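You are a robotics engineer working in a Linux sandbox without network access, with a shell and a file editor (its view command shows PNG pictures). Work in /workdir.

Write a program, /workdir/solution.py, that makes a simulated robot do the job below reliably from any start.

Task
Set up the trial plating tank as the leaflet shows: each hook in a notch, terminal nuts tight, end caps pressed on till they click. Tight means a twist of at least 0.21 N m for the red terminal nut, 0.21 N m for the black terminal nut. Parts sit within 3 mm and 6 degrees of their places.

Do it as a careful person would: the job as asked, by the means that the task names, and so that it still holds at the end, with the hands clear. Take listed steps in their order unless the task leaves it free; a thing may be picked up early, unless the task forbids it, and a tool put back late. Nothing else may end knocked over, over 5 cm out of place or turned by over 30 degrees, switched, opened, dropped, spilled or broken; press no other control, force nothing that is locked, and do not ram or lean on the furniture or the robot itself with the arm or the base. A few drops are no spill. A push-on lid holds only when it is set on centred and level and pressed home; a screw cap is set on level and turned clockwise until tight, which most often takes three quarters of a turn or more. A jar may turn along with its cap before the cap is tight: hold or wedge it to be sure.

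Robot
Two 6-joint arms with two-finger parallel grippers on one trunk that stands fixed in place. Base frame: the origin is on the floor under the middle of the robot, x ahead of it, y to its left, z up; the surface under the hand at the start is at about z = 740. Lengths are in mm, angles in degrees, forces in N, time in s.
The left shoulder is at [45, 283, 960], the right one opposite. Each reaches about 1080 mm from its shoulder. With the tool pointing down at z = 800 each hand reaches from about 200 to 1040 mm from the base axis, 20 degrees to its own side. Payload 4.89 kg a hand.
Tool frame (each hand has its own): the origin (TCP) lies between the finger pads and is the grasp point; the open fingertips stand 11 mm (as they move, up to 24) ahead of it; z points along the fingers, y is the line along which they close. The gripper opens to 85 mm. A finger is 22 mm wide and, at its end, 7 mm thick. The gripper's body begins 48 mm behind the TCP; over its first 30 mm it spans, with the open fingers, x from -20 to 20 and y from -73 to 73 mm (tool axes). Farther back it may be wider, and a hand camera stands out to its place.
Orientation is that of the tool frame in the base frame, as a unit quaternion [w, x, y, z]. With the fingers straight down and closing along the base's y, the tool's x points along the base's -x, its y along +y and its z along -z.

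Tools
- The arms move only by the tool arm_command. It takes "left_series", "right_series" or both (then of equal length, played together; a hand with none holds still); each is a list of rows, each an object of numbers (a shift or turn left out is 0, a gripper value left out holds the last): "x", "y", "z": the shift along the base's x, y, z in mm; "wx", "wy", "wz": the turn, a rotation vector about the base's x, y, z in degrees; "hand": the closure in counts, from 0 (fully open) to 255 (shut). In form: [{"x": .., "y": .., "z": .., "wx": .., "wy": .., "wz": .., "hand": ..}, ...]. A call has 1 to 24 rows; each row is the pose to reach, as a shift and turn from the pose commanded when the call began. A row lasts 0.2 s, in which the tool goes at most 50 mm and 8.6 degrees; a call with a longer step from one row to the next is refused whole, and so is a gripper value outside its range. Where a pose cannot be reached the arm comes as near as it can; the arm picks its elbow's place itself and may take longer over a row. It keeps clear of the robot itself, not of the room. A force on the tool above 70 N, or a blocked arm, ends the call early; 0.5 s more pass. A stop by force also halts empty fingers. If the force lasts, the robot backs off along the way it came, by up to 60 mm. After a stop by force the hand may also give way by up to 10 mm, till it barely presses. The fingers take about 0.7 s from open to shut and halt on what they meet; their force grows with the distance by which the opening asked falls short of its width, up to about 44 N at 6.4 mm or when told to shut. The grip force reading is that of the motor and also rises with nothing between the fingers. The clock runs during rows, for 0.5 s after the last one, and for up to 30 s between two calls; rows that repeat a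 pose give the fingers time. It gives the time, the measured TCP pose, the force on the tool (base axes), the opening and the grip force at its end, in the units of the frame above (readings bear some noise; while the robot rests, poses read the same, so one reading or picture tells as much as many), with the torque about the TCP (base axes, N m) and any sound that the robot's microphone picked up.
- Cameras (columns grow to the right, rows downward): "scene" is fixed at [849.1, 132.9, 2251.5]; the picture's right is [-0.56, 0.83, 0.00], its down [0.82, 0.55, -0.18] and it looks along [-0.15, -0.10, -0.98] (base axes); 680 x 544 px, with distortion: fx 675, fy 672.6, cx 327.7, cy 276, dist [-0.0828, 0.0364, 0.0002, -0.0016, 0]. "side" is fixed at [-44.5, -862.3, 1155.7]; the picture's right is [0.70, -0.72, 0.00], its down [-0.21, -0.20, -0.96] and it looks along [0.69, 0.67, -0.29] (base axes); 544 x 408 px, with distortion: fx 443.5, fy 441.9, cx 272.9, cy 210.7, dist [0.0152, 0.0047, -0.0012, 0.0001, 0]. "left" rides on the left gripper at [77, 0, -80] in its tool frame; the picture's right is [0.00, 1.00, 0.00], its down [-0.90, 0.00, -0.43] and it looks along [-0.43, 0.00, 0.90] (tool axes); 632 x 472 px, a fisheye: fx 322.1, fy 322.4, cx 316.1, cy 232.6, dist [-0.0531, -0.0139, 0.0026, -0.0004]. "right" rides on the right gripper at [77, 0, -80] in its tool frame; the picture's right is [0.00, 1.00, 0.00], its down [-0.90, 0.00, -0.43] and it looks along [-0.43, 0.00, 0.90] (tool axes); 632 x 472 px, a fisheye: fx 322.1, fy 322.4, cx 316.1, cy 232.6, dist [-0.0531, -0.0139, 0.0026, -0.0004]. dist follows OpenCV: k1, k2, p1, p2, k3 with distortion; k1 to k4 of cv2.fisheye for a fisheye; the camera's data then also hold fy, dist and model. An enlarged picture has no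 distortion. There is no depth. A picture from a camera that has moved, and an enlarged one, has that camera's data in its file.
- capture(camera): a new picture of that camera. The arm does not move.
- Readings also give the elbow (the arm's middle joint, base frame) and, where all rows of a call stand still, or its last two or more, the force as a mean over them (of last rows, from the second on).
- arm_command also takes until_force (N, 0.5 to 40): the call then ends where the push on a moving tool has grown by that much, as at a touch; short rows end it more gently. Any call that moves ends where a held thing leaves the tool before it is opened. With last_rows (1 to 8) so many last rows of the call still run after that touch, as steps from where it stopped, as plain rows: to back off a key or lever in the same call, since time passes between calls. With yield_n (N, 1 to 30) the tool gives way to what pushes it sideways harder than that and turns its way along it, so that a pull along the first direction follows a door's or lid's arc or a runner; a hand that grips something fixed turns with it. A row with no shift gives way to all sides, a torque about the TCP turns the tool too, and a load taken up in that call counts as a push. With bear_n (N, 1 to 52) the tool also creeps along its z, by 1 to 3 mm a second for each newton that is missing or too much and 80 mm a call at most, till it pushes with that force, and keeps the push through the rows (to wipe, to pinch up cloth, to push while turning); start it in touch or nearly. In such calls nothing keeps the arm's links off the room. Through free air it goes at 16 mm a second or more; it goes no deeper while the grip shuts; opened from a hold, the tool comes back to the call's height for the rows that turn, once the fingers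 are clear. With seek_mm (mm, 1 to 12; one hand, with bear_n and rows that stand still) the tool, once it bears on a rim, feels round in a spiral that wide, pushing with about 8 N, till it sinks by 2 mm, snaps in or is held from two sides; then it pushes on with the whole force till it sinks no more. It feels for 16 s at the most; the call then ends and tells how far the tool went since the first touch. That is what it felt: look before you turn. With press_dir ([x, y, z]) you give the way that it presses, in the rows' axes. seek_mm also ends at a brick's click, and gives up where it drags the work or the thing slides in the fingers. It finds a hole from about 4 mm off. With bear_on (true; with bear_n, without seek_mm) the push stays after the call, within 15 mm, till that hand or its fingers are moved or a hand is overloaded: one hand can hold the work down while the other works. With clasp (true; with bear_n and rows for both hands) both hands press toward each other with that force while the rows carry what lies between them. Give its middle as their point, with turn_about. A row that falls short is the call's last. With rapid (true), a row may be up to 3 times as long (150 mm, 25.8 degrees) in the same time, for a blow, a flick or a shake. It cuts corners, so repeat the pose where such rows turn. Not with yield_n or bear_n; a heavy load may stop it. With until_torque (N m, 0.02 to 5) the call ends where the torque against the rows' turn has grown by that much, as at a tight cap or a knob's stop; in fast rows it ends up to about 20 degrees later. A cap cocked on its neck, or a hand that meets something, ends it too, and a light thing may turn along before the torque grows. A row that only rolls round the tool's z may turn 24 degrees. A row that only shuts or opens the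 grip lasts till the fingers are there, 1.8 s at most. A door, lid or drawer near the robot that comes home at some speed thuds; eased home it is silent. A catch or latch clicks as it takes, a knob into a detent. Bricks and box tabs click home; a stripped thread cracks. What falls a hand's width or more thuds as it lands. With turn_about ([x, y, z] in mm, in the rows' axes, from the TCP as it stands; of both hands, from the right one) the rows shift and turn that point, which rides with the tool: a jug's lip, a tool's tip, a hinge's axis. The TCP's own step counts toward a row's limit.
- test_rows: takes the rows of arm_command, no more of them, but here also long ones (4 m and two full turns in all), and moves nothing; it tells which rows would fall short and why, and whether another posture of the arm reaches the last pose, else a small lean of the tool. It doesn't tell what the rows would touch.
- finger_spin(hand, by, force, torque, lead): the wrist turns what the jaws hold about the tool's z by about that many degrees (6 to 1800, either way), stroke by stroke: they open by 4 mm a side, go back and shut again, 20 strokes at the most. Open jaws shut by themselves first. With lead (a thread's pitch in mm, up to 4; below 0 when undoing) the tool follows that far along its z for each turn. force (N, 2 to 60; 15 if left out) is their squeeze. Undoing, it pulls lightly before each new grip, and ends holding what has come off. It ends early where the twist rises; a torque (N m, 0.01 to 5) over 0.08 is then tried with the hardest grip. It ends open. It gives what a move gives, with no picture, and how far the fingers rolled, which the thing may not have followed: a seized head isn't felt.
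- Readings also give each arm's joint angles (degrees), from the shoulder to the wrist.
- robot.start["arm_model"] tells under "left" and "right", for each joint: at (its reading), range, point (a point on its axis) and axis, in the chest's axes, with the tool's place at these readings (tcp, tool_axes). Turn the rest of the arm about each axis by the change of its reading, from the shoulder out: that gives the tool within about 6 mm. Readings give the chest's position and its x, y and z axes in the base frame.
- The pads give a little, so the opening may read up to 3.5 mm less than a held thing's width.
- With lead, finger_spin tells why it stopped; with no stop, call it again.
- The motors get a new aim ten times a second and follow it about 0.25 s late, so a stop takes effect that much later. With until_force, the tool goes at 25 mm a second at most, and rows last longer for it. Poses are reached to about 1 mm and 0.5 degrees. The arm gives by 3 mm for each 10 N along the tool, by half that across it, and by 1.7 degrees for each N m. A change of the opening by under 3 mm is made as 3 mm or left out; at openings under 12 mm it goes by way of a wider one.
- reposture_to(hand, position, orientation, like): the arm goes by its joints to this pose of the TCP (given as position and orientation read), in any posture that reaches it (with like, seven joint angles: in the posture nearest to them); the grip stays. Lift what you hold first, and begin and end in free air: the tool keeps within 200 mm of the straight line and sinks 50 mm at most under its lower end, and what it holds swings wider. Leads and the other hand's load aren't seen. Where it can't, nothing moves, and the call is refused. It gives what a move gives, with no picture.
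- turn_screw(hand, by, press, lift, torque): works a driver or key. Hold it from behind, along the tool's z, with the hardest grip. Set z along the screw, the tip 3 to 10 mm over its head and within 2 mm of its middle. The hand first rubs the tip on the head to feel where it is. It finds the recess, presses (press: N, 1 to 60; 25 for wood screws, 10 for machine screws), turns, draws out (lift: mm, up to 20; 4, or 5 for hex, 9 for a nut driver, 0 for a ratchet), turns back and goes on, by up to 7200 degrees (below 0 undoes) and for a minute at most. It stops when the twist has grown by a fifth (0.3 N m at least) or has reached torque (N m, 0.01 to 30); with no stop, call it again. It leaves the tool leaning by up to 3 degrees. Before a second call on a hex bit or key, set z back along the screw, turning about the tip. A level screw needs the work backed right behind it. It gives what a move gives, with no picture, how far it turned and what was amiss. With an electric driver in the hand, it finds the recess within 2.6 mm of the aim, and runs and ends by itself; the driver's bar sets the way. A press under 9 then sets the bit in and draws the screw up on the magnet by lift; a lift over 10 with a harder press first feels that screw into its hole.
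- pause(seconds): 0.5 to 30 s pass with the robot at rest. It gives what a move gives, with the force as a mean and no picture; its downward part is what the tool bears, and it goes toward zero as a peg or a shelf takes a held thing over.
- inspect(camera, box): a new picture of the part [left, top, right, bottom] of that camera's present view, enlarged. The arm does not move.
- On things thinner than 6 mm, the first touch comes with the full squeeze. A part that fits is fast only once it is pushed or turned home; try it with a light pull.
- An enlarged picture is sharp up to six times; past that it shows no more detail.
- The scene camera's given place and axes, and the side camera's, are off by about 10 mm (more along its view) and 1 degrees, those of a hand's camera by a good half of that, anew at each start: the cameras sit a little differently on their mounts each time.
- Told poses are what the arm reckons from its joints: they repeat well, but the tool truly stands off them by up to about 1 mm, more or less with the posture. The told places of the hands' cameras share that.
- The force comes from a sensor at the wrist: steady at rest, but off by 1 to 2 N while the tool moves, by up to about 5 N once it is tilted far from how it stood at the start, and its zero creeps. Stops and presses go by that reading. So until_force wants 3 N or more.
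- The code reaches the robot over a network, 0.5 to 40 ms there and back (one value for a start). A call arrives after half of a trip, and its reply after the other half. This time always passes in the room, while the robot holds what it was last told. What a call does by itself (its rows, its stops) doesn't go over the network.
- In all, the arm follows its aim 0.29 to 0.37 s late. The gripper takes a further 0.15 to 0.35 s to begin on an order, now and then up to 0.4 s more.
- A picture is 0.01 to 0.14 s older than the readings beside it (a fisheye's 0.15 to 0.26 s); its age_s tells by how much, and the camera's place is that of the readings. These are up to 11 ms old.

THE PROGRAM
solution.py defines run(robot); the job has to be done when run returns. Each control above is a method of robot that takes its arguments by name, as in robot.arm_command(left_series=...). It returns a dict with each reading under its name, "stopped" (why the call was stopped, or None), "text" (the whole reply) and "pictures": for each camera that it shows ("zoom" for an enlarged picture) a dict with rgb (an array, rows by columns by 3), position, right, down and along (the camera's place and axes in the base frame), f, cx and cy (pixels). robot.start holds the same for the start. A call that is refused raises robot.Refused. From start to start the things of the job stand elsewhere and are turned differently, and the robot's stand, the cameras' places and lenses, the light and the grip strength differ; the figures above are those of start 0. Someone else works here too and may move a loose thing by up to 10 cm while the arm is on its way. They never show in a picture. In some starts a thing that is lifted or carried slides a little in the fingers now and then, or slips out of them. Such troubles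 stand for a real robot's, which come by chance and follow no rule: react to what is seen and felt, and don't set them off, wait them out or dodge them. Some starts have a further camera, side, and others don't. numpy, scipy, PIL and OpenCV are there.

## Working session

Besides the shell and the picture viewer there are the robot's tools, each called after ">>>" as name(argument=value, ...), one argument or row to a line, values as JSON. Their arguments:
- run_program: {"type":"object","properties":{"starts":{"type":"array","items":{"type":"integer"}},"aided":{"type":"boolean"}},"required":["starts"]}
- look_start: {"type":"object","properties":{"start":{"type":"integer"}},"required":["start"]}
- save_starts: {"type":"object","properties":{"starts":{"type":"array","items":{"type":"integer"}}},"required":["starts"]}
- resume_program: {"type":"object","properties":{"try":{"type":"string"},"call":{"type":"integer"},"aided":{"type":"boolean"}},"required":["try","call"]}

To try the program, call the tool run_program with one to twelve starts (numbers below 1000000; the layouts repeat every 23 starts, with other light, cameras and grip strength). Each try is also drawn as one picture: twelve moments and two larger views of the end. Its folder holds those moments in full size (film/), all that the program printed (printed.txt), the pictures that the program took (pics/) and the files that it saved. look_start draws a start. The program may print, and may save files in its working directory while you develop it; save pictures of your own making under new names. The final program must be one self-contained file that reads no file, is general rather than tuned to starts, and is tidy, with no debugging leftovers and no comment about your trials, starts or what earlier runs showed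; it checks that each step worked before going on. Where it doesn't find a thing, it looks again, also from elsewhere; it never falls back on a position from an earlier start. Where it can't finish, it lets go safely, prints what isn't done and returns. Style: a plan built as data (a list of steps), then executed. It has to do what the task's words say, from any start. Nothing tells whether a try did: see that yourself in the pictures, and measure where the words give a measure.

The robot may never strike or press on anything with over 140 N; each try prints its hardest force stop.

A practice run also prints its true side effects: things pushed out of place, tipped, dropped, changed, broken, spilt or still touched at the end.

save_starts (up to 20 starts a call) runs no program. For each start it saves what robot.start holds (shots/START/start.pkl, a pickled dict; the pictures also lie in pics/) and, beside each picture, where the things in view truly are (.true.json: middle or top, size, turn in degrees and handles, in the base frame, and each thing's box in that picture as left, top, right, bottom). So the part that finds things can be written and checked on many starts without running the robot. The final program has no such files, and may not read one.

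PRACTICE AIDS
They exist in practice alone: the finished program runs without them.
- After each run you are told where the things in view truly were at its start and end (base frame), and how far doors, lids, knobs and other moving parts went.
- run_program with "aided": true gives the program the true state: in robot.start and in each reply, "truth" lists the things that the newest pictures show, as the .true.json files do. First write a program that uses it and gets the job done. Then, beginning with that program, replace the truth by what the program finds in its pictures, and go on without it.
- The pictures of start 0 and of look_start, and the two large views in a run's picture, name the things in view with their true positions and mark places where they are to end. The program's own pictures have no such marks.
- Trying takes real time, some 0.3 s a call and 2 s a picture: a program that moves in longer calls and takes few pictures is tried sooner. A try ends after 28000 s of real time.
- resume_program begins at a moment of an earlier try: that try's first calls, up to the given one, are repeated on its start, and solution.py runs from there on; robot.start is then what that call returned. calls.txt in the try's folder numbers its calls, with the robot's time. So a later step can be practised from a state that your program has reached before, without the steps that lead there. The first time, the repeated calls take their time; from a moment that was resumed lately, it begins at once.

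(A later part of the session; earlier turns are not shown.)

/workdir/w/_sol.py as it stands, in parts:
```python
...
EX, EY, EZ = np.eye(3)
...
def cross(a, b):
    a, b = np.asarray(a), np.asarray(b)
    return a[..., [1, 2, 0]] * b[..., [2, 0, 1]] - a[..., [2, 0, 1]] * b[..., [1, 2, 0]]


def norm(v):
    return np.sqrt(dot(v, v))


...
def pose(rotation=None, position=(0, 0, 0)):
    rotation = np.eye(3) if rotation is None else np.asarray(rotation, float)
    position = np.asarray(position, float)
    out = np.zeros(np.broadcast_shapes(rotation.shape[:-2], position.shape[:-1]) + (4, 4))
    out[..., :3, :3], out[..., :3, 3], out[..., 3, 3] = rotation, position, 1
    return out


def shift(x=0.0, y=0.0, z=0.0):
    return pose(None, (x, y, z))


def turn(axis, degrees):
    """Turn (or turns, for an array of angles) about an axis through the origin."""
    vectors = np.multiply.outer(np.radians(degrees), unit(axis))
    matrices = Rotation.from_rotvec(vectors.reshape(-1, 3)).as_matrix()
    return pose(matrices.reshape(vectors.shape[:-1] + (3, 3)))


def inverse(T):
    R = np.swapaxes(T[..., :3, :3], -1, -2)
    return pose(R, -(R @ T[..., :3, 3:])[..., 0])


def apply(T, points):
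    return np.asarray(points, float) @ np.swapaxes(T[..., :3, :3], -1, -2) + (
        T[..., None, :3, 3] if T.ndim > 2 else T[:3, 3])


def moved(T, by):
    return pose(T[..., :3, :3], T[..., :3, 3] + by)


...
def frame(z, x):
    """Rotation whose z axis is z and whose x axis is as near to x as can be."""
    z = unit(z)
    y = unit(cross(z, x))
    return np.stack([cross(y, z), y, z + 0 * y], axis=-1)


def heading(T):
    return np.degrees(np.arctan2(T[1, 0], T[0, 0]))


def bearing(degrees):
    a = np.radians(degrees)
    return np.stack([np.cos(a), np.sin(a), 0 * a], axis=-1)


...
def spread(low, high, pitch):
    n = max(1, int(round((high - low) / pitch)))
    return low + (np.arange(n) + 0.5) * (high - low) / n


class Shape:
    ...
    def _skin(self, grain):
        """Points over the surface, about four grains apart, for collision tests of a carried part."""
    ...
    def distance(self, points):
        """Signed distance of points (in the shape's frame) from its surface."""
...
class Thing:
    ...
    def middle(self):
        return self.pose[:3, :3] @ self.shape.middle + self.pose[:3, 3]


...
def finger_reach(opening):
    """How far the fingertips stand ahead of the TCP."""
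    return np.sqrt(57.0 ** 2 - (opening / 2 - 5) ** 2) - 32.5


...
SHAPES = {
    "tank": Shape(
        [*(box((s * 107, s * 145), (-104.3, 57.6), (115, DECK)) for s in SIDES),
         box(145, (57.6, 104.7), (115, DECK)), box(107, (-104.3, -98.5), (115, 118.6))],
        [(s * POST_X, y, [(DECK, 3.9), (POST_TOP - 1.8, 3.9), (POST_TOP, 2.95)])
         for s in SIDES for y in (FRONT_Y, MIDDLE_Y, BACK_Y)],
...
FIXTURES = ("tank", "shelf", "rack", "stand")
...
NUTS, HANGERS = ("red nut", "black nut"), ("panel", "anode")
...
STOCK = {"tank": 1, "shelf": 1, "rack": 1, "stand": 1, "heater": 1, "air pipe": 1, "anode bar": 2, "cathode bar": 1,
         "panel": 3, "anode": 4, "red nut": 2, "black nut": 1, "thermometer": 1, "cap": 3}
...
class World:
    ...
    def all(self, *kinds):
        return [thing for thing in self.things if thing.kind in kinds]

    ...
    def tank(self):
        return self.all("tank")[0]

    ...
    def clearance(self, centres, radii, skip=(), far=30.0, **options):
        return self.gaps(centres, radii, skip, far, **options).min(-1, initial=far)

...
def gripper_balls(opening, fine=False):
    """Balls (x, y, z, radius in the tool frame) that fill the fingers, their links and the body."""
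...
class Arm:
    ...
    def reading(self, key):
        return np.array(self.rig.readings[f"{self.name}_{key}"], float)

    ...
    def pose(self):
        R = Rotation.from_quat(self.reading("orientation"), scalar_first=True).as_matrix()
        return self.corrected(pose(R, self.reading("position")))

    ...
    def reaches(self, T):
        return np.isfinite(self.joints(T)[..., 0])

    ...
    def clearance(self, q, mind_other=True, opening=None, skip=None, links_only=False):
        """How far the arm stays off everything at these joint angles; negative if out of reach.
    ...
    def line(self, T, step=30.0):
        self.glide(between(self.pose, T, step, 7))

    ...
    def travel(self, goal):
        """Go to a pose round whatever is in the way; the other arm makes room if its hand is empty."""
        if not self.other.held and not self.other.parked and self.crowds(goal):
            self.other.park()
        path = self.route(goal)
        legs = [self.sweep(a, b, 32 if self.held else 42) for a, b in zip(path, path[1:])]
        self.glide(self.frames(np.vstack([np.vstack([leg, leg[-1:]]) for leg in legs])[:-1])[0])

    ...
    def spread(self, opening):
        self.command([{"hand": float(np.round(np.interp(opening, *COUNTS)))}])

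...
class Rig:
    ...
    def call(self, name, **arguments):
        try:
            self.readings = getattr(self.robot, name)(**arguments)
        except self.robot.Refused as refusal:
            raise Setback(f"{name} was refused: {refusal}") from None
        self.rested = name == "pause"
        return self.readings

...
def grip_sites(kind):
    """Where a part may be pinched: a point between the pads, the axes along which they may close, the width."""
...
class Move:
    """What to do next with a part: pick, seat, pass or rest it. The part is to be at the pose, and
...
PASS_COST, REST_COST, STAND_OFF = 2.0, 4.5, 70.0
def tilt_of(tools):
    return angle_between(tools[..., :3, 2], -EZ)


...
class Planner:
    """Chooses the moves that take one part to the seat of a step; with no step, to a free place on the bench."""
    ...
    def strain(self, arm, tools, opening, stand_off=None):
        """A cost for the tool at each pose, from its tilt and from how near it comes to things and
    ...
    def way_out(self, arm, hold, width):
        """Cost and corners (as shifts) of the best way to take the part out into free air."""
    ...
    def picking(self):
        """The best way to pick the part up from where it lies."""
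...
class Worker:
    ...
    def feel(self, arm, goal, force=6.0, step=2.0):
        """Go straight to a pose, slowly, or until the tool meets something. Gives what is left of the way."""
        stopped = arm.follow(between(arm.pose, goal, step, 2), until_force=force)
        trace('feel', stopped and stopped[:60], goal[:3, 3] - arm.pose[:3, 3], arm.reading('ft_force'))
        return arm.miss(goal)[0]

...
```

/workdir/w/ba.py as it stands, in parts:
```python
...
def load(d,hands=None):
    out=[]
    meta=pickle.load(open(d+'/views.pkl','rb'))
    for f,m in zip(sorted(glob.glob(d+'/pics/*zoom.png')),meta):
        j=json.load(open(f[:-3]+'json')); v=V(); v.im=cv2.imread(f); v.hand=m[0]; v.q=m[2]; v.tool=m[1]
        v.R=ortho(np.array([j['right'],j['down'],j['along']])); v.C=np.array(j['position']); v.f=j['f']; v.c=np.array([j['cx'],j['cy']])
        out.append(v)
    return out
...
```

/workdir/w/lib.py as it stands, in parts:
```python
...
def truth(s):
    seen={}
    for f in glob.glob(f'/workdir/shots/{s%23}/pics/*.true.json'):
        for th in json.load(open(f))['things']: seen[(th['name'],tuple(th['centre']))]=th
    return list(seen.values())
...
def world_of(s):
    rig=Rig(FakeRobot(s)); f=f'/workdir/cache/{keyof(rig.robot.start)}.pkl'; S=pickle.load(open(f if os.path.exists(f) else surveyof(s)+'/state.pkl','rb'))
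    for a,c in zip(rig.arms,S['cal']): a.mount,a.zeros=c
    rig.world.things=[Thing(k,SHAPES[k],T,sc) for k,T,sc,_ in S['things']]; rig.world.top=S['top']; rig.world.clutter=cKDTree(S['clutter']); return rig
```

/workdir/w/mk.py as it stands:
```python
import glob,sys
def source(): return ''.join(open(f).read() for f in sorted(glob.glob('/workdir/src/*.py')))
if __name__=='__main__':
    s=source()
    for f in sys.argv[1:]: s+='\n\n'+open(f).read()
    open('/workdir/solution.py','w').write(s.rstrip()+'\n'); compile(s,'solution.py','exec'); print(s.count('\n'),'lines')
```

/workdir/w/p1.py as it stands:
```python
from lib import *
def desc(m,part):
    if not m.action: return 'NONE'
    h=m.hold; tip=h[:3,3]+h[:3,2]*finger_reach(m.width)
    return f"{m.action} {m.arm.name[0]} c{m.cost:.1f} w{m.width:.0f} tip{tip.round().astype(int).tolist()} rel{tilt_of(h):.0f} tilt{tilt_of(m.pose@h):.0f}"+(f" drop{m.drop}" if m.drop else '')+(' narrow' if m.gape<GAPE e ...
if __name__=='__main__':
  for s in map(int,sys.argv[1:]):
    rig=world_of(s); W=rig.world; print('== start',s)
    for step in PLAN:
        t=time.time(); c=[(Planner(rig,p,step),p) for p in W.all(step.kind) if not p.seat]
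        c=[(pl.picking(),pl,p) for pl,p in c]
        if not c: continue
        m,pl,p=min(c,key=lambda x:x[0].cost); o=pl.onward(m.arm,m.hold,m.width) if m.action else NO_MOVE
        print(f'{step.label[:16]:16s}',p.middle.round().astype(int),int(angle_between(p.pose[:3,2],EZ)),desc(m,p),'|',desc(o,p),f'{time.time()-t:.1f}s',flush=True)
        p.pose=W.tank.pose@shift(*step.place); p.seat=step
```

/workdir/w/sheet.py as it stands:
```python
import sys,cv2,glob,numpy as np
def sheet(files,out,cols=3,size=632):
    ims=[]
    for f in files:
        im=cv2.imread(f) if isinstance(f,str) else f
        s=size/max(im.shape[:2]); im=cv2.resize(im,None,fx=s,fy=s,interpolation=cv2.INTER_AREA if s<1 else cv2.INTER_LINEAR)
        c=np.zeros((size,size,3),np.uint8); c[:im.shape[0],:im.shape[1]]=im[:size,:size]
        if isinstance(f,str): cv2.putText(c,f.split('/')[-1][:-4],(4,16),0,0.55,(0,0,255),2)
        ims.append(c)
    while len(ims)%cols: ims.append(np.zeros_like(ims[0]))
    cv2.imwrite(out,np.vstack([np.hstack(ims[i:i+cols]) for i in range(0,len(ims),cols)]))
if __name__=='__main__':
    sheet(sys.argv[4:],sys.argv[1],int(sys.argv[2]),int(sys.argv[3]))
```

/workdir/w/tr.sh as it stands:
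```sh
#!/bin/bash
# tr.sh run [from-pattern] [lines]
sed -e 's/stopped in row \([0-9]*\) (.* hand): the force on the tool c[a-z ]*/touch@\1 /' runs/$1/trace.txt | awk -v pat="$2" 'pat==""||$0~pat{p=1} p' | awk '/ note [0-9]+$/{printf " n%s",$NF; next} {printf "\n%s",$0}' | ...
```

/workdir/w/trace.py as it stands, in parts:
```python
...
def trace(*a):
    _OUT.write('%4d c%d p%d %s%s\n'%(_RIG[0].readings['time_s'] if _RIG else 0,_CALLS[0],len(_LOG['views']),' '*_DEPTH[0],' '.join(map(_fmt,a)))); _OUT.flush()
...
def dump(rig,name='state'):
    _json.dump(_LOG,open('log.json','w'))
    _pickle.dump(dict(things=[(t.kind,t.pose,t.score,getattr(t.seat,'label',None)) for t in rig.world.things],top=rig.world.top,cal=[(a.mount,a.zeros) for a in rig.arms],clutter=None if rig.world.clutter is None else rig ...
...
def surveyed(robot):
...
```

View /workdir/w/a.png

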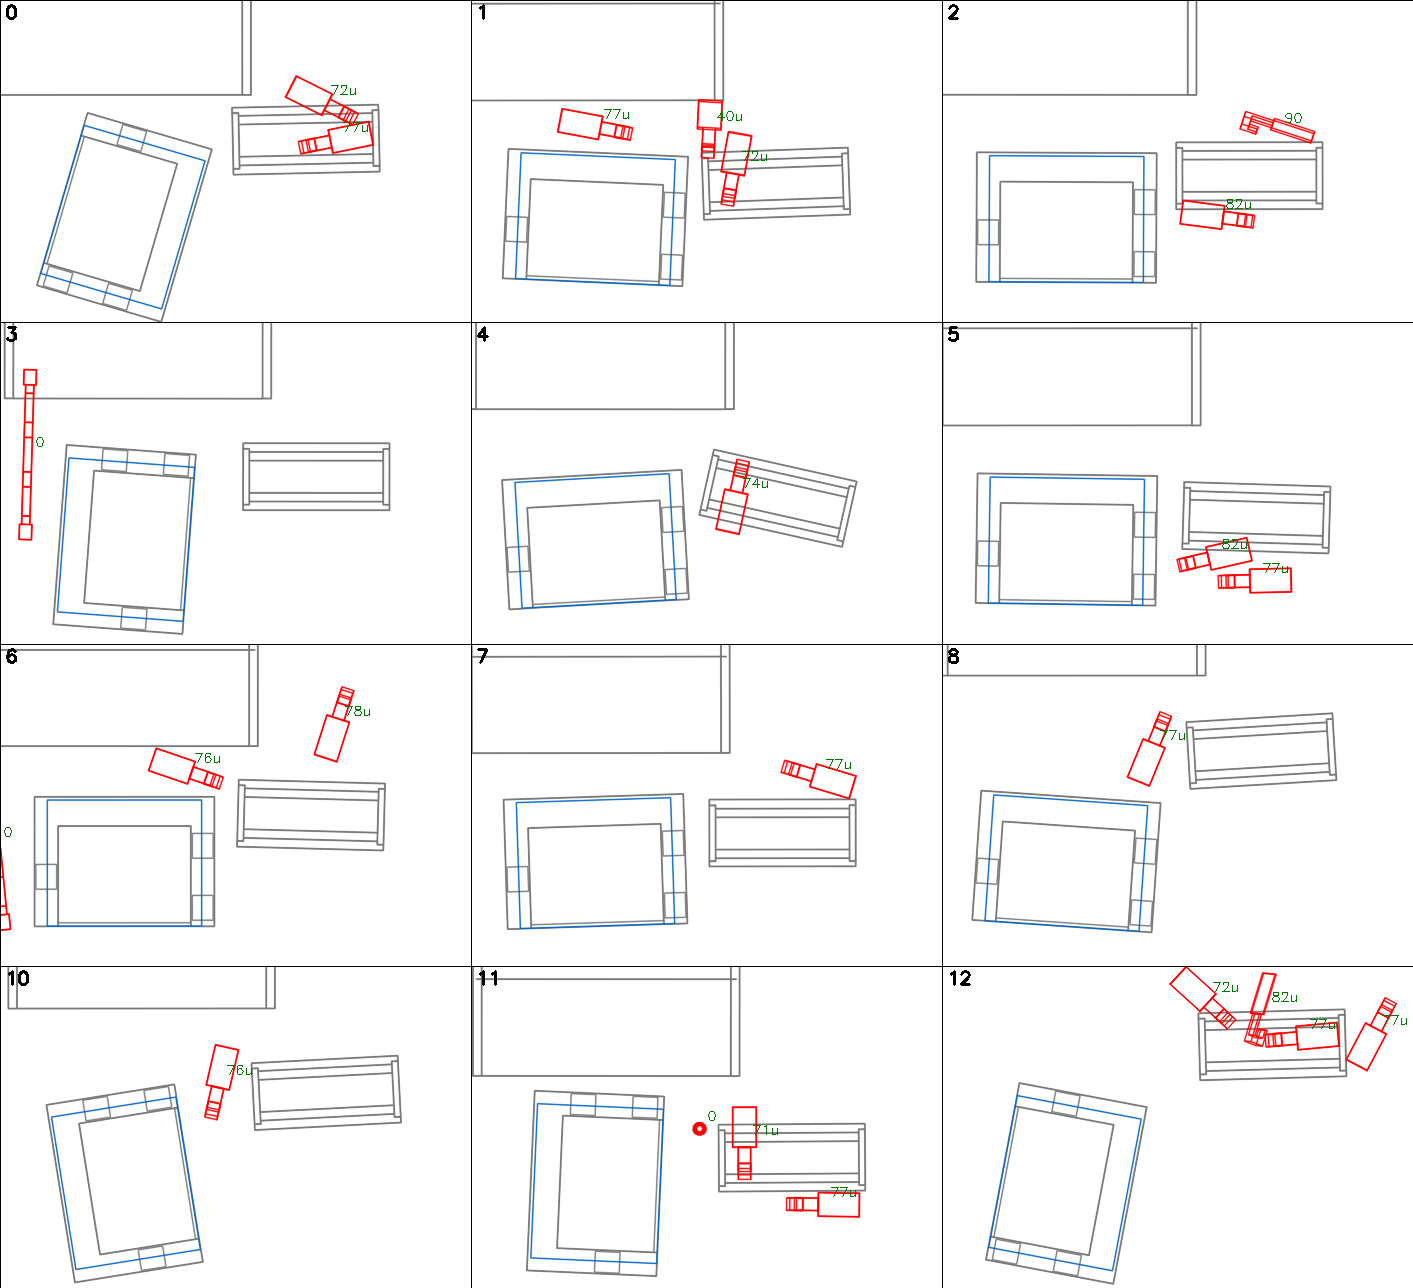

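View /workdir/w/b.png

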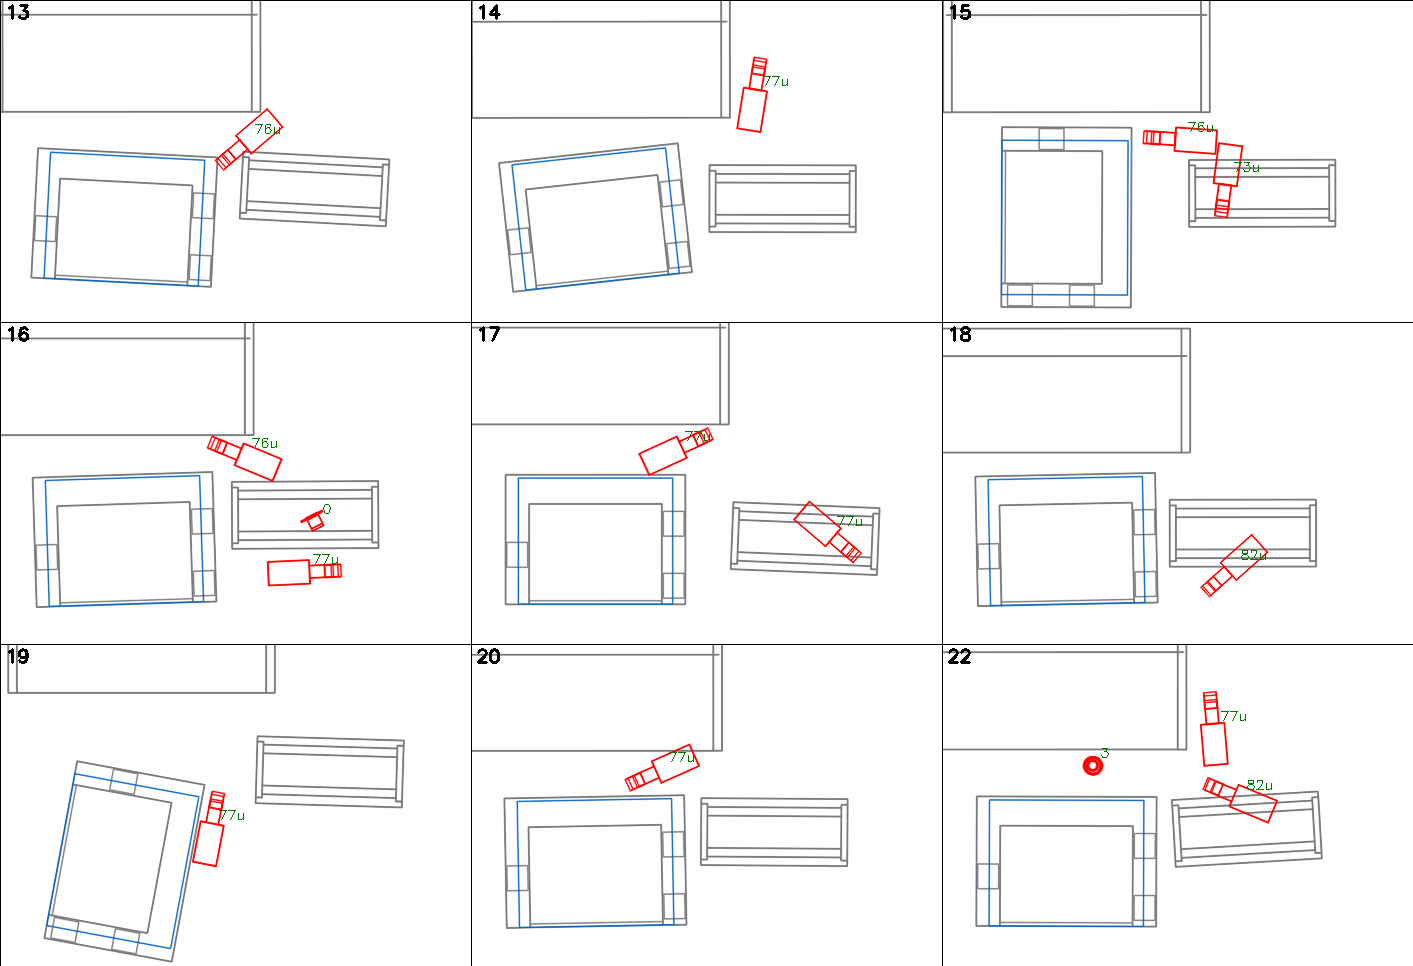

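```bash
cd /workdir; export OMP_NUM_THREADS=1 OPENBLAS_NUM_THREADS=1
cat > w/p6.py <<'E'
from p1 import *
import functools
@functools.cache
def dense(kind):
    sh=SHAPES[kind]; p=sh._skin(0.6); return p[sh.distance(p)>-0.7].astype(np.float32)
WAYS=np.array([bearing(a)*np.sin(t)-EZ*np.cos(t) for t in np.radians(np.arange(0,76,7.5)) for a in spread(0,360,min(360,9/max(np.sin(t),1e-3)))])
ORI=(pose(frame(WAYS,(0.6,0.1,0.8)))[:,None]@turn(EZ,np.arange(0,360,10)))[...,:3,:3].reshape(-1,3,3)
ORI=ORI[np.abs(ORI[:,2,1])<0.6]
def sites(kind):
    s=grip_sites(kind)
    if kind in HANGERS: s=s+[((x,0,6),[EZ],12) for x in (-10,10)]
    return s
def skewed(pl,limit=46):
    part,W=pl.part,pl.world; out=[]; skin=apply(part.pose,dense(part.kind)).astype(np.float32)
    for anchor,axes,width in sites(part.kind):
        a=apply(part.pose,anchor); skew=np.degrees(np.arccos(np.abs(ORI[:,:,1]@(np.array(axes)@part.pose[:3,:3].T).T).max(1).clip(0,1)))
        k=np.nonzero(skew<limit)[0]; T=pose(ORI[k],a)@shift(z=-16)
        b=gripper_balls(width)
        ok=(pl.rig.arms[0].reaches(T)|pl.rig.arms[1].reaches(T)); k,T=k[ok],T[ok]
        ok=W.clearance(apply(T,b[:,:3]),b[:,3],pl.skip,3,clutter=False)>-9; k=k[ok]
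        if not len(k): continue
        near=skin[norm(skin-a)<40]; L=(near-a).astype(np.float32)@ORI[k].astype(np.float32)
        for x0 in (-6,0,6):
          for depth in (1,4,7,11):
            slab=(np.abs(L[...,0]-x0)<11)&(L[...,2]<depth)
            hi,lo=np.where(slab,L[...,1],-99).max(1),np.where(slab,L[...,1],99).min(1)
            w=hi-lo; C=[]
            for m in (slab&(L[...,1]>hi[:,None]-1.5),slab&(L[...,1]<lo[:,None]+1.5)):
                C.append((L*m[...,None]).sum(1)/np.maximum(m.sum(1),1)[:,None])
            inner=(np.abs(L[...,0]-x0)<9)&(L[...,2]<depth-2.5)
            ax=np.array(axes)@part.pose[:3,:3].T; ax=ax[np.abs(ORI[k][:,:,1]@ax.T).argmax(1)]; s=ax@(near-a).T
            good=(w>3)&(w<70)&((inner&(s>width/2-1)).sum(1)>1)&((inner&(s<1-width/2)).sum(1)>1)
            j=np.nonzero(good)[0]
            if not len(j): continue
            op=(np.ceil(w[j]/3)*3).astype(int)
            T=pose(ORI[k[j]],a+(ORI[k[j]]@np.c_[np.full(len(j),x0),(hi+lo)[j]/2,depth-finger_reach(op)][...,None])[...,0])
            out+=[(skew[k[j]],T,op,np.full(len(j),width),np.full(len(j),anchor[2]),np.full(len(j),depth))]
    if not out: return []
    skew,T,op,wd,an,dp=(np.concatenate(c) for c in zip(*out)); res=[]
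    for o in np.unique(op):
        k=np.nonzero(op==o)[0]; b=gripper_balls(o+6,True)
        k=k[(apply(T[k],b[:,:3])[...,2]-b[:,3]).min(1)>W.top+0.2]
        for arm in pl.rig.arms:
            c=pl.strain(arm,T[k],o+6,-STAND_OFF*T[k,:3,2])
            for j,cc in zip(k[np.isfinite(c)],c[np.isfinite(c)]):
                if min((part.shape.distance(apply(inverse(part.pose)@T[j]@shift(z=-bk),b[:,:3]))-b[:,3]).min() for bk in (0,10,25))>1: res.append((cc+skew[j]/12,arm,T[j],o,skew[j],wd[j],an[j],dp[j]))
    return sorted(res,key=lambda r:r[0])
if __name__=='__main__':
  for s in map(int,sys.argv[1:]):
    rig=world_of(s); W=rig.world
    while True:
        left=[p for p in W.things if p.kind in STOCK and p.kind not in FIXTURES]
        gone=0
        for p in left:
            if Planner(rig,p,None).picking().action: W.things.remove(p); gone+=1
        if not gone: break
    pickle.dump([(t.kind,t.pose) for t in W.things],open(f'w/left{s}.pkl','wb'))
    for p in left:
        t=time.time(); pl=Planner(rig,p,None); r=skewed(pl); txt=''
        for c,arm,T,o,sk,wd,an,dp in r[:25]:
            wo=pl.way_out(arm,inverse(p.pose)@T,o)
            if np.isfinite(wo[0]): txt=f'c{c:.1f} {arm.name[0]} skew{sk:.0f} slope{np.degrees(np.arcsin(T[2,1])):.0f} tilt{tilt_of(T):.0f} w{wd}/{o} z{an} d{dp}'; break
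        print(s,p.kind,p.middle.round().astype(int).tolist(),len(r),'minskew %.0f'%min([x[4] for x in r],default=-1),txt or 'NO WAY OUT'*bool(r),f'{time.time()-t:.0f}s',flush=True)
E
(python3 w/p6.py 0 1 2 3 4 5 6 7 8 10 11 > w/o1.txt 2>&1 &) ; python3 w/p6.py 12 13 14 15 16 17 18 19 20 22 > w/o2.txt 2>&1; sleep 20; cat w/o1.txt w/o2.txt
```

```text
0 anode [737, -419, 753] 383 minskew 12 c1.6 r skew13 slope5 tilt30 w12.0/21 z6 d4 2s
0 anode [797, -400, 750] 131 minskew 29 c3.3 r skew36 slope-11 tilt30 w38.0/45 z-47 d11 2s
1 anode [768, -178, 744] 0 minskew -1  0s
1 anode [700, -401, 750] 380 minskew 16 c3.6 r skew30 slope17 tilt52 w20.0/27 z6 d1 2s
1 anode [765, -361, 778] 6311 minskew 3 NO WAY OUT 9s
2 panel [663, -319, 745] 5745 minskew 8 c0.9 r skew10 slope-5 tilt15 w12.0/27 z6 d1 9s
2 anode [801, -415, 752] 1354 minskew 2 c0.2 r skew2 slope-2 tilt8 w12.0/27 z6 d7 4s
3 anode bar [720, 207, 762] 33979 minskew 1 c0.3 l skew1 slope0 tilt0 w13.2/15 z7 d4 36s
4 anode [720, -237, 750] 558 minskew 8 NO WAY OUT 3s
5 panel [597, -306, 746] 1394 minskew 11 c1.6 r skew12 slope18 tilt23 w12.0/27 z6 d1 4s
5 anode [559, -372, 745] 21316 minskew 5 c0.6 r skew7 slope-6 tilt8 w20.0/24 z-14 d1 24s
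6 anode bar [851, 237, 762] 30469 minskew 3 c0.5 l skew6 slope-5 tilt8 w13.2/15 z7 d4 32s
6 anode [1048, -312, 746] 478 minskew 4 c1.1 r skew4 slope-2 tilt23 w38.0/39 z-47 d4 2s
6 panel [971, -70, 745] 0 minskew -1  0s
7 anode [872, -476, 744] 5316 minskew 4 NO WAY OUT 10s
8 anode [743, -199, 743] 6306 minskew 5 c0.7 r skew8 slope4 tilt8 w38.0/42 z-88 d1 8s
12 anode [795, -484, 743] 13370 minskew 2 NO WAY OUT 18s
12 anode [788, -368, 753] 0 minskew -1  1s
12 thermometer [898, 393, 806] 11158 minskew 0 NO WAY OUT 10s
12 panel [833, -307, 759] 2116 minskew 2 c0.8 r skew5 slope27 tilt30 w2.0/6 z-85 d1 3s
12 anode [849, -211, 750] 122 minskew 9 NO WAY OUT 3s
13 panel [862, -364, 743] 0 minskew -1  0s
14 panel [898, -276, 744] 3294 minskew 4 c0.7 r skew4 slope12 tilt30 w12.0/27 z6 d1 5s
15 panel [816, -138, 742] 0 minskew -1  0s
15 panel [750, -211, 749] 1892 minskew 1 c1.1 r skew1 slope-1 tilt8 w38.0/39 z-88 d1 4s
16 panel [720, -334, 806] 13780 minskew 1 NO WAY OUT 17s
16 anode [826, -219, 744] 0 minskew -1  1s
16 anode [639, -317, 744] 18335 minskew 9 c0.9 r skew9 slope-9 tilt23 w12.0/24 z6 d1 20s
17 anode [770, -102, 745] 88 minskew 22 c2.9 r skew22 slope-2 tilt30 w12.0/39 z6 d1 1s
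17 anode [633, -347, 752] 445 minskew 17 c2.3 r skew17 slope-1 tilt52 w12.0/33 z6 d1 2s
18 panel [625, -353, 747] 16432 minskew 3 c0.7 r skew6 slope3 tilt23 w20.0/24 z-4 d1 16s
19 anode [692, -232, 745] 220 minskew 9 c2.0 r skew20 slope-28 tilt30 w12.0/18 z6 d1 2s
20 anode [780, -87, 746] 0 minskew -1  0s
22 panel [844, -327, 743] 3130 minskew 5 c0.9 r skew8 slope-12 tilt30 w12.0/18 z6 d1 6s
22 anode [733, -369, 747] 671 minskew 12 c1.1 r skew12 slope10 tilt15 w12/21 z6 d1 3s
22 red nut [784, -133, 751] 0 minskew -1  0s
```

```bash
cd /workdir; cat w/o1.txt | tail -5; cat w/x2.py; python3 - <<'E'
import sys; sys.path.insert(0,'w')
from lib import *
print(sorted({t['name'] for t in truth(1)}))
for s in range(23):
    W=world_of(s).world
    print(s,*[f"{k}{W.all(k)[0].pose[:2,3].round().astype(int).tolist()}/{heading(W.all(k)[0].pose):.0f}" for k in FIXTURES])
E
```

```text
8 anode [743, -199, 743] 6306 minskew 5 c0.7 r skew8 slope4 tilt8 w38.0/42 z-88 d1 8s
10 panel [790, -294, 744] 678 minskew 12 c1.2 r skew14 slope11 tilt15 w12.0/33 z6 d1 2s
11 panel [752, -343, 748] 504 minskew 7 c1.8 r skew8 slope-1 tilt45 w20.0/24 z6 d1 2s
11 panel [653, -470, 743] 8147 minskew 10 c1.0 r skew10 slope17 tilt23 w12.0/21 z6 d4 10s
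11 cap [775, -271, 748] 7 minskew 3 c1.3 r skew7 slope6 tilt8 w18.0/21 z11.222000000000001 d1 0s
def run(robot):
    rig,scout=surveyed(robot); w=Worker(rig,scout); arm=rig.arms[0]; W=rig.world
    try:
        arm.spread(0)
        for tilt,roll in ((0,0),(4,0),(15,0),(40,0),(0,15),(0,35),(25,20)):
            R=DOWN@(turn(EY,tilt)@turn(EX,roll))[:3,:3]
            tip=np.array([(x,y,finger_reach(0)) for x in (-11,11) for y in (-7,7)])@R.T; low=tip[tip[:,2]<tip[:,2].min()+0.5].mean(0)
            T=pose(R,np.array([400,-220,W.top])-low); arm.travel(moved(T,30*EZ)); arm.line(moved(T,5*EZ)); f0=arm.reading('ft_force')
            w.feel(arm,moved(T,-5*EZ),3,1); h=arm.pose[2,3]-T[2,3]; out=[]
            for d in ((20,0,0),(-20,0,0),(0,20,0),(0,-20,0)):
                st=arm.follow(between(arm.pose,moved(arm.pose,np.array(d)),4),bear_n=10,press_dir=[0,0,-1]); out.append((arm.reading('ft_force')-f0).round(1))
            trace('MU',tilt,roll,h,*out)
            arm.line(moved(arm.pose,30*EZ))
    except Exception: trace(_tb.format_exc()); print(_tb.format_exc()[-400:])
['air pipe', 'anode bar', 'brass test panel', 'cathode bar', 'end cap', 'immersion heater', 'nickel anode', 'red terminal nut', 'stem thermometer', 'trial tank']
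0 tank[612, -79]/164 shelf[810, -68]/0 rack[738, -372]/91 stand[655, 289]/-87
1 tank[622, -178]/-93 shelf[811, -169]/0 rack[677, -469]/-88 stand[567, 227]/100
2 tank[662, -75]/-90 shelf[859, -69]/-0 rack[729, -370]/90 stand[695, 300]/90
3 tank[583, 51]/-4 shelf[811, 29]/-0 rack[684, -258]/90 stand[644, 394]/-87
4 tank[651, -11]/-87 shelf[861, -20]/-0 rack[717, -306]/-103 stand[679, 369]/-92
5 tank[626, -68]/-91 shelf[810, -69]/0 rack[661, -374]/88 stand[602, 340]/79
6 tank[825, 30]/-90 shelf[1011, 30]/-0 rack[900, -271]/88 stand[859, 421]/100
7 tank[736, -117]/-88 shelf[911, -119]/0 rack[782, -419]/-90 stand[728, 263]/-103
8 tank[560, -61]/-94 shelf[860, -71]/0 rack[738, -376]/93 stand[648, 328]/-80
9 tank[620, -13]/-88 shelf[810, -20]/0 rack[668, -340]/-90 stand[640, 377]/89
10 tank[628, -141]/9 shelf[910, -169]/0 rack[774, -467]/93 stand[820, 221]/-90
11 tank[687, -103]/-3 shelf[860, -120]/-0 rack[729, -420]/90 stand[715, 275]/-88
12 tank[553, 12]/169 shelf[911, -20]/0 rack[776, -320]/-88 stand[798, 363]/-84
13 tank[740, -166]/-93 shelf[910, -170]/0 rack[786, -472]/87 stand[797, 228]/-94
14 tank[699, -20]/-84 shelf[860, -22]/0 rack[730, -322]/90 stand[687, 337]/87
15 tank[690, 46]/180 shelf[860, 30]/0 rack[730, -270]/90 stand[708, 384]/86
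16 tank[692, -27]/-88 shelf[860, -20]/0 rack[731, -318]/90 stand[707, 389]/104
17 tank[624, 30]/-90 shelf[810, 30]/-0 rack[626, -308]/88 stand[622, 441]/79
18 tank[670, -86]/-89 shelf[810, -70]/0 rack[680, -370]/-90 stand[647, 304]/91
19 tank[639, -92]/169 shelf[911, -119]/0 rack[783, -423]/88 stand[751, 280]/-114
20 tank[632, 18]/-89 shelf[811, 29]/0 rack[680, -270]/-90 stand[623, 394]/88
21 tank[634, 31]/-87 shelf[810, 29]/-0 rack[680, -270]/-90 stand[610, 429]/-83
22 tank[630, -91]/-90 shelf[810, -69]/0 rack[682, -381]/93 stand[660, 326]/105
```

>>> look_start(
  start=20,
)

```text
time_s: 0.0
left_position: [497.5, 375.3, 1046.5]
left_orientation: [0.0, 0.0, 1.0, 0.0]
left_ft_force: [0.0, 0.0, 0.0]
left_wrist_torque: [0.0, 0.0, 0.0]
left_opening: 85.1
left_grasp_force: 0.1
left_joint angles: [-11.9, -8.4, 0.0, 112.0, 103.6, 90.0, -12.0]
left_elbow: [0.0, 400.1, 1380.1]
right_position: [543.5, -140.0, 1097.4]
right_orientation: [0.001, 0.001, 1.0, 0.001]
right_ft_force: [0.0, 0.0, 0.0]
right_wrist_torque: [0.0, 0.0, 0.0]
right_opening: 85.1
right_grasp_force: 0.0
right_joint angles: [16.2, 7.0, 0.0, 89.2, 96.4, 90.0, 16.3]
right_elbow: [107.9, -399.2, 1382.0]
chest position: [0.1, -0.1, 960.0]
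chest axes: [[1.0, 0.0, 0.0], [0.0, 1.0, 0.0], [0.0, 0.0, 1.0]]
pictures: runs/018_start20/pics/000_scene.png, runs/018_start20/pics/000_right.png, runs/018_start20/pics/000_left.png, runs/018_start20/pics/000_side.png
```

View /workdir/runs/018_start20/pics/000_scene.png

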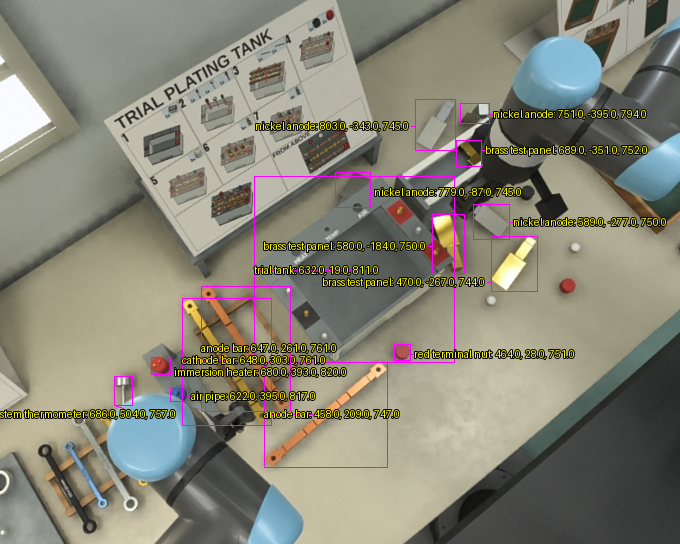

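View /workdir/runs/018_start20/pics/000_side.png

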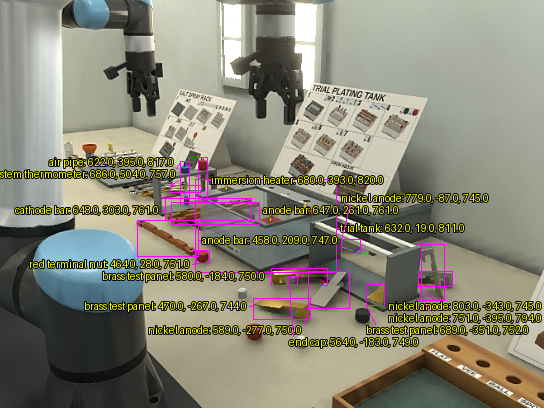

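```bash
cd /workdir; cat > w/x2.py <<'E'
def run(robot):
    rig,scout=surveyed(robot); w=Worker(rig,scout); arm=rig.arms[0]; W=rig.world
    try:
        for kind,at,axis,width in (('tank',(0,-101.4,108),EY,5.8),('rack',(0,33,106),EY,14)):
            F=W.all(kind)[0]; y=F.pose[:3,:3]@axis; y*=np.sign(y[0])
            T=pose(frame(-EZ,cross(y,-EZ)),apply(F.pose,np.array(at))+EZ*(finger_reach(width)-8))
            if not arm.reaches(T): T=T@turn(EZ,180)
            arm.spread(width+14); arm.travel(moved(T,70*EZ)); w.feel(arm,T,8,4); arm.spread(0); rig.call('pause',seconds=1); f0=arm.reading('ft_force'); trace(kind,arm.opening,f0)
            T=arm.pose
            for d in ((-10,0,0),(-25,0,0),(-25,10,0),(0,0,0),(0,0,4),(0,0,10),(0,0,0)):
                w.feel(arm,moved(T,np.array(d)),25,2); rig.call('pause',seconds=1); trace('F',arm.reading('ft_force')-f0,arm.reading('wrist_torque'),arm.pose[:3,3]-T[:3,3])
            arm.spread(width+14); arm.line(moved(arm.pose,70*EZ))
    except Exception: trace(_tb.format_exc()); print(_tb.format_exc()[-400:])
E
python3 w/mk.py w/trace.py w/x2.py
```

```text
2198 lines
```

>>> run_program(
  starts=[20],
)

```text
start 20: the program ran to its end; ended at 78 s after 42 calls; force stops 0; side effects: none; picture: runs/019_start20/film.png
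truly, at the start (base frame, mm): trial tank middle [632.0, 19.0, 811.0], turned -89.0 degrees; anode bar middle [458.0, 209.0, 747.0], turned 93.0 degrees; nickel anode middle [803.0, -343.0, 745.0], turned 20.0 degrees; nickel anode middle [751.0, -395.0, 794.0], turned -124.0 degrees; cathode bar middle [648.0, 303.0, 761.0], turned -2.0 degrees; brass test panel middle [580.0, -184.0, 750.0], turned -113.0 degrees; brass test panel middle [470.0, -267.0, 744.0], turned 15.0 degrees; brass test panel middle [689.0, -351.0, 752.0], turned 96.0 degrees; anode bar middle [647.0, 261.0, 761.0], turned -2.0 degrees; nickel anode middle [779.0, -87.0, 745.0], turned -156.0 degrees; nickel anode middle [589.0, -277.0, 750.0], turned 108.0 degrees; immersion heater middle [680.0, 393.0, 820.0], turned -92.0 degrees; stem thermometer middle [686.0, 504.0, 757.0], turned -122.0 degrees; air pipe middle [622.0, 395.0, 817.0], turned -92.0 degrees; red terminal nut middle [464.0, 28.0, 751.0], turned 16.0 degrees; end cap middle [564.0, -183.0, 749.0], turned 93.0 degrees
truly, at the end (base frame, mm): trial tank middle [631.0, 20.0, 811.0], turned -88.0 degrees; anode bar middle [458.0, 209.0, 747.0], turned 93.0 degrees; nickel anode middle [803.0, -343.0, 745.0], turned 20.0 degrees; nickel anode middle [757.0, -394.0, 750.0], turned -136.0 degrees; cathode bar middle [648.0, 303.0, 761.0], turned -2.0 degrees; brass test panel middle [579.0, -184.0, 751.0], turned -113.0 degrees; brass test panel middle [470.0, -267.0, 744.0], turned 15.0 degrees; brass test panel middle [688.0, -338.0, 752.0], turned 111.0 degrees; anode bar middle [647.0, 261.0, 761.0], turned -2.0 degrees; nickel anode middle [779.0, -87.0, 745.0], turned -156.0 degrees; nickel anode middle [562.0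, -275.0, 745.0], turned 111.0 degrees; immersion heater middle [680.0, 393.0, 820.0], turned -92.0 degrees; stem thermometer middle [686.0, 504.0, 757.0], turned -122.0 degrees; air pipe middle [622.0, 395.0, 817.0], turned -92.0 degrees; red terminal nut middle [464.0, 28.0, 751.0], turned 16.0 degrees; end cap middle [564.0, -183.0, 749.0], turned 93.0 degrees
```

```bash
cd /workdir; w/tr.sh 019_start20 | grep -v "feel None"
```

```text
11 c5 tank 6.10 [-0.1, 0.1, 0.5]
14 c7 F [10.1, 0.4, 0.4] [-0.15, 0.01, 0.09] [-6.1, -1.1, -0.01]
19 c9 F [10.6, -1.3, -0.5] [-0.01, -0.07, -0.09] [-25.39, -0.41, -0.01]
22 c11 F [-1.9, -10.6, 3.4] [-0.21, -0.12, -0.72] [-28.59, 6.98, 0.0]
27 c13 F [-10.7, -1.5, 1.4] [0.02, -0.07, -0.08] [-3.6, 3.6, 0.0]
30 c15 F [-7.1, 5.4, -3.5] [-0.23, -0.06, 0.64] [0.8, 2.0, 1.6]
33 c17 F [1.2, 3.2, -11.4] [-0.04, 0.43, 0.69] [2.09, -1.7, 7.1]
36 c19 F [-1.3, 3.8, -8.1] [0.32, 0.43, 0.69] [0.3, 0.7, 2.3]
50 c26 rack 14.10 [0.5, 0.5, -0.1]
54 c28 F [-0.1, -0.9, 0.4] [0.03, 0.1, -0.01] [-10.3, -0.0, -0.0]
57 c30 F [1.0, -0.9, -0.2] [-0.04, 0.2, 0.09] [-24.4, -0.0, -0.01]
61 c32 F [0.8, -1.4, 0.0] [0.1, 0.29, 0.11] [-25.2, 10.09, 0.09]
66 c34 F [-0.6, 1.1, 0.4] [-0.03, 0.14, -0.07] [-0.4, -0.0, 0.2]
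68 c36 F [-0.5, -0.5, -6.3] [0.14, -0.02, -0.02] [0.4, 0.2, 1.2]
71 c38 F [-0.1, -0.7, -7.6] [0.23, -0.08, 0.0] [0.09, 0.1, 12.3]
75 c40 F [0.6, -0.8, -3.6] [-0.17, 0.17, 0.03] [-0.5, -0.1, 0.4]
```

```bash
cd /workdir; export OMP_NUM_THREADS=1 OPENBLAS_NUM_THREADS=1
cat > w/p7.py <<'E'
from p1 import *
import copy
def left_world(s):
    rig=world_of(s); W=rig.world; W.things=[Thing(k,SHAPES[k],T,0.6) for k,T in pickle.load(open(f'w/left{s}.pkl','rb'))]; return rig
def loose(W): return [p for p in W.things if p.kind in STOCK and p.kind not in FIXTURES]
def can(rig,p,noway=False):
    pl=Planner(rig,p,None); pl.onward=lambda *a:Move(0,'rest')
    if noway: pl.way_out=lambda *a:(0,None)
    m=pl.picking(); return '%.1f'%m.cost if m.action else '-'
if __name__=='__main__':
  for s in map(int,sys.argv[1:]):
    rig=left_world(s); W=rig.world; allt=list(W.things); rack=W.all('rack')[0]; tank=W.tank; T0=tank.pose.copy()
    for p in loose(W):
        W.things=allt; r=['all',can(rig,p,True),can(rig,p)]
        W.things=[t for t in allt if t is p or t not in loose(W)]; r+=['alone',can(rig,p,True),can(rig,p)]; base=list(W.things)
        W.things=[t for t in base if t is not rack]; r+=['norack',can(rig,p)]
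        W.things=base
        for d in (40,90): tank.pose=moved(T0,-d*EX); r+=[f'tank{d}',can(rig,p)]
        W.things=[t for t in base if t is not rack]; r+=['both',can(rig,p)]; tank.pose=T0; W.things=allt
        L=apply(inverse(rack.pose)@p.pose,p.shape.skin); on=((np.abs(L[:,0])<118)&(np.abs(L[:,1])<54)).mean()
        print(s,p.kind,p.middle.round().astype(int).tolist(),'on%.1f'%on,*r,flush=True)
E
(python3 w/p7.py 0 1 2 3 4 5 6 7 8 10 11 > w/o1.txt 2>&1 &) ; python3 w/p7.py 12 13 14 15 16 17 18 19 20 22 > w/o2.txt 2>&1; sleep 15; cat w/o1.txt w/o2.txt
```

```text
0 anode [737, -419, 753] on1.0 all - - alone - - norack 0.5 tank40 - tank90 - both 0.5
0 anode [797, -400, 750] on0.5 all - - alone - - norack 0.6 tank40 - tank90 - both 0.6
1 anode [768, -178, 744] on0.0 all - - alone - - norack - tank40 - tank90 - both -
1 anode [700, -401, 750] on0.8 all - - alone 3.3 4.7 norack 0.8 tank40 4.7 tank90 4.7 both 0.6
1 anode [765, -361, 778] on0.1 all 0.6 - alone 0.6 - norack 0.5 tank40 - tank90 - both 0.5
2 panel [663, -319, 745] on0.1 all - - alone - - norack 0.6 tank40 - tank90 - both 0.6
2 anode [801, -415, 752] on0.0 all - - alone - - norack 1.7 tank40 - tank90 - both 1.7
3 anode bar [720, 207, 762] on0.0 all 3.8 - alone 3.8 - norack - tank40 - tank90 1.1 both 1.1
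4 anode [720, -237, 750] on0.9 all - - alone - - norack 0.5 tank40 - tank90 - both 0.5
5 panel [597, -306, 746] on0.2 all - - alone - - norack 0.8 tank40 - tank90 - both 0.8
5 anode [559, -372, 745] on0.0 all - - alone - - norack 0.5 tank40 - tank90 - both 0.5
6 anode bar [851, 237, 762] on0.0 all 3.6 3.7 alone 3.6 3.7 norack 3.7 tank40 1.4 tank90 0.5 both 0.5
6 anode [1048, -312, 746] on0.0 all - - alone - - norack 1.0 tank40 - tank90 - both 1.0
6 panel [971, -70, 745] on0.0 all - - alone - - norack 1.4 tank40 - tank90 - both 1.3
7 anode [872, -476, 744] on0.0 all 0.8 - alone 0.8 - norack 0.5 tank40 - tank90 - both 0.5
8 anode [743, -199, 743] on0.0 all - - alone - - norack 0.6 tank40 1.6 tank90 1.2 both 0.6
10 panel [790, -294, 744] on0.0 all - - alone - - norack 0.8 tank40 - tank90 1.8 both 0.6
11 panel [752, -343, 748] on0.8 all - - alone - - norack 0.5 tank40 - tank90 - both 0.5
11 panel [653, -470, 743] on0.0 all - - alone - - norack 0.6 tank40 - tank90 - both 0.6
11 cap [775, -271, 748] on0.0 all - - alone - - norack 0.6 tank40 - tank90 0.7 both 0.5
12 anode [795, -484, 743] on0.0 all 0.5 - alone 0.5 - norack 0.5 tank40 - tank90 - both 0.5
12 anode [788, -368, 753] on1.0 all - - alone - - norack 0.6 tank40 - tank90 - both 0.6
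12 thermometer [898, 393, 806] on0.0 all 1.0 - alone 1.0 - norack - tank40 - tank90 - both -
12 panel [833, -307, 759] on0.6 all 2.4 - alone 2.4 - norack 2.2 tank40 - tank90 - both 2.2
12 anode [849, -211, 750] on0.3 all - - alone - - norack 0.6 tank40 - tank90 - both 0.6
13 panel [862, -364, 743] on0.0 all - - alone - - norack 1.9 tank40 - tank90 - both 0.6
14 panel [898, -276, 744] on0.0 all - - alone - - norack - tank40 - tank90 - both -
15 panel [816, -138, 742] on0.0 all - - alone - - norack 3.2 tank40 - tank90 - both 3.2
15 panel [750, -211, 749] on0.8 all 3.6 3.6 alone 3.3 3.6 norack 0.6 tank40 3.6 tank90 3.6 both 0.6
16 panel [720, -334, 806] on1.0 all 0.6 - alone 0.6 - norack 0.4 tank40 - tank90 - both 0.4
16 anode [826, -219, 744] on0.0 all - - alone - - norack 1.1 tank40 - tank90 - both 1.1
16 anode [639, -317, 744] on0.0 all - - alone - - norack 0.5 tank40 - tank90 - both 0.5
17 anode [770, -102, 745] on0.0 all - - alone - - norack - tank40 - tank90 1.8 both 1.8
17 anode [633, -347, 752] on1.0 all - - alone - - norack 0.5 tank40 - tank90 - both 0.5
18 panel [625, -353, 747] on0.4 all - - alone - - norack 0.6 tank40 - tank90 - both 0.6
19 anode [692, -232, 745] on0.0 all - - alone - - norack 1.8 tank40 - tank90 - both -
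20 anode [780, -87, 746] on0.0 all - - alone - - norack - tank40 - tank90 1.4 both 1.4
22 panel [844, -327, 743] on0.0 all - - alone - - norack 1.8 tank40 - tank90 - both 1.8
22 anode [733, -369, 747] on0.4 all - - alone - - norack 0.6 tank40 - tank90 - both 0.6
22 red nut [784, -133, 751] on0.0 all - - alone - - norack - tank40 - tank90 0.8 both 0.8
```

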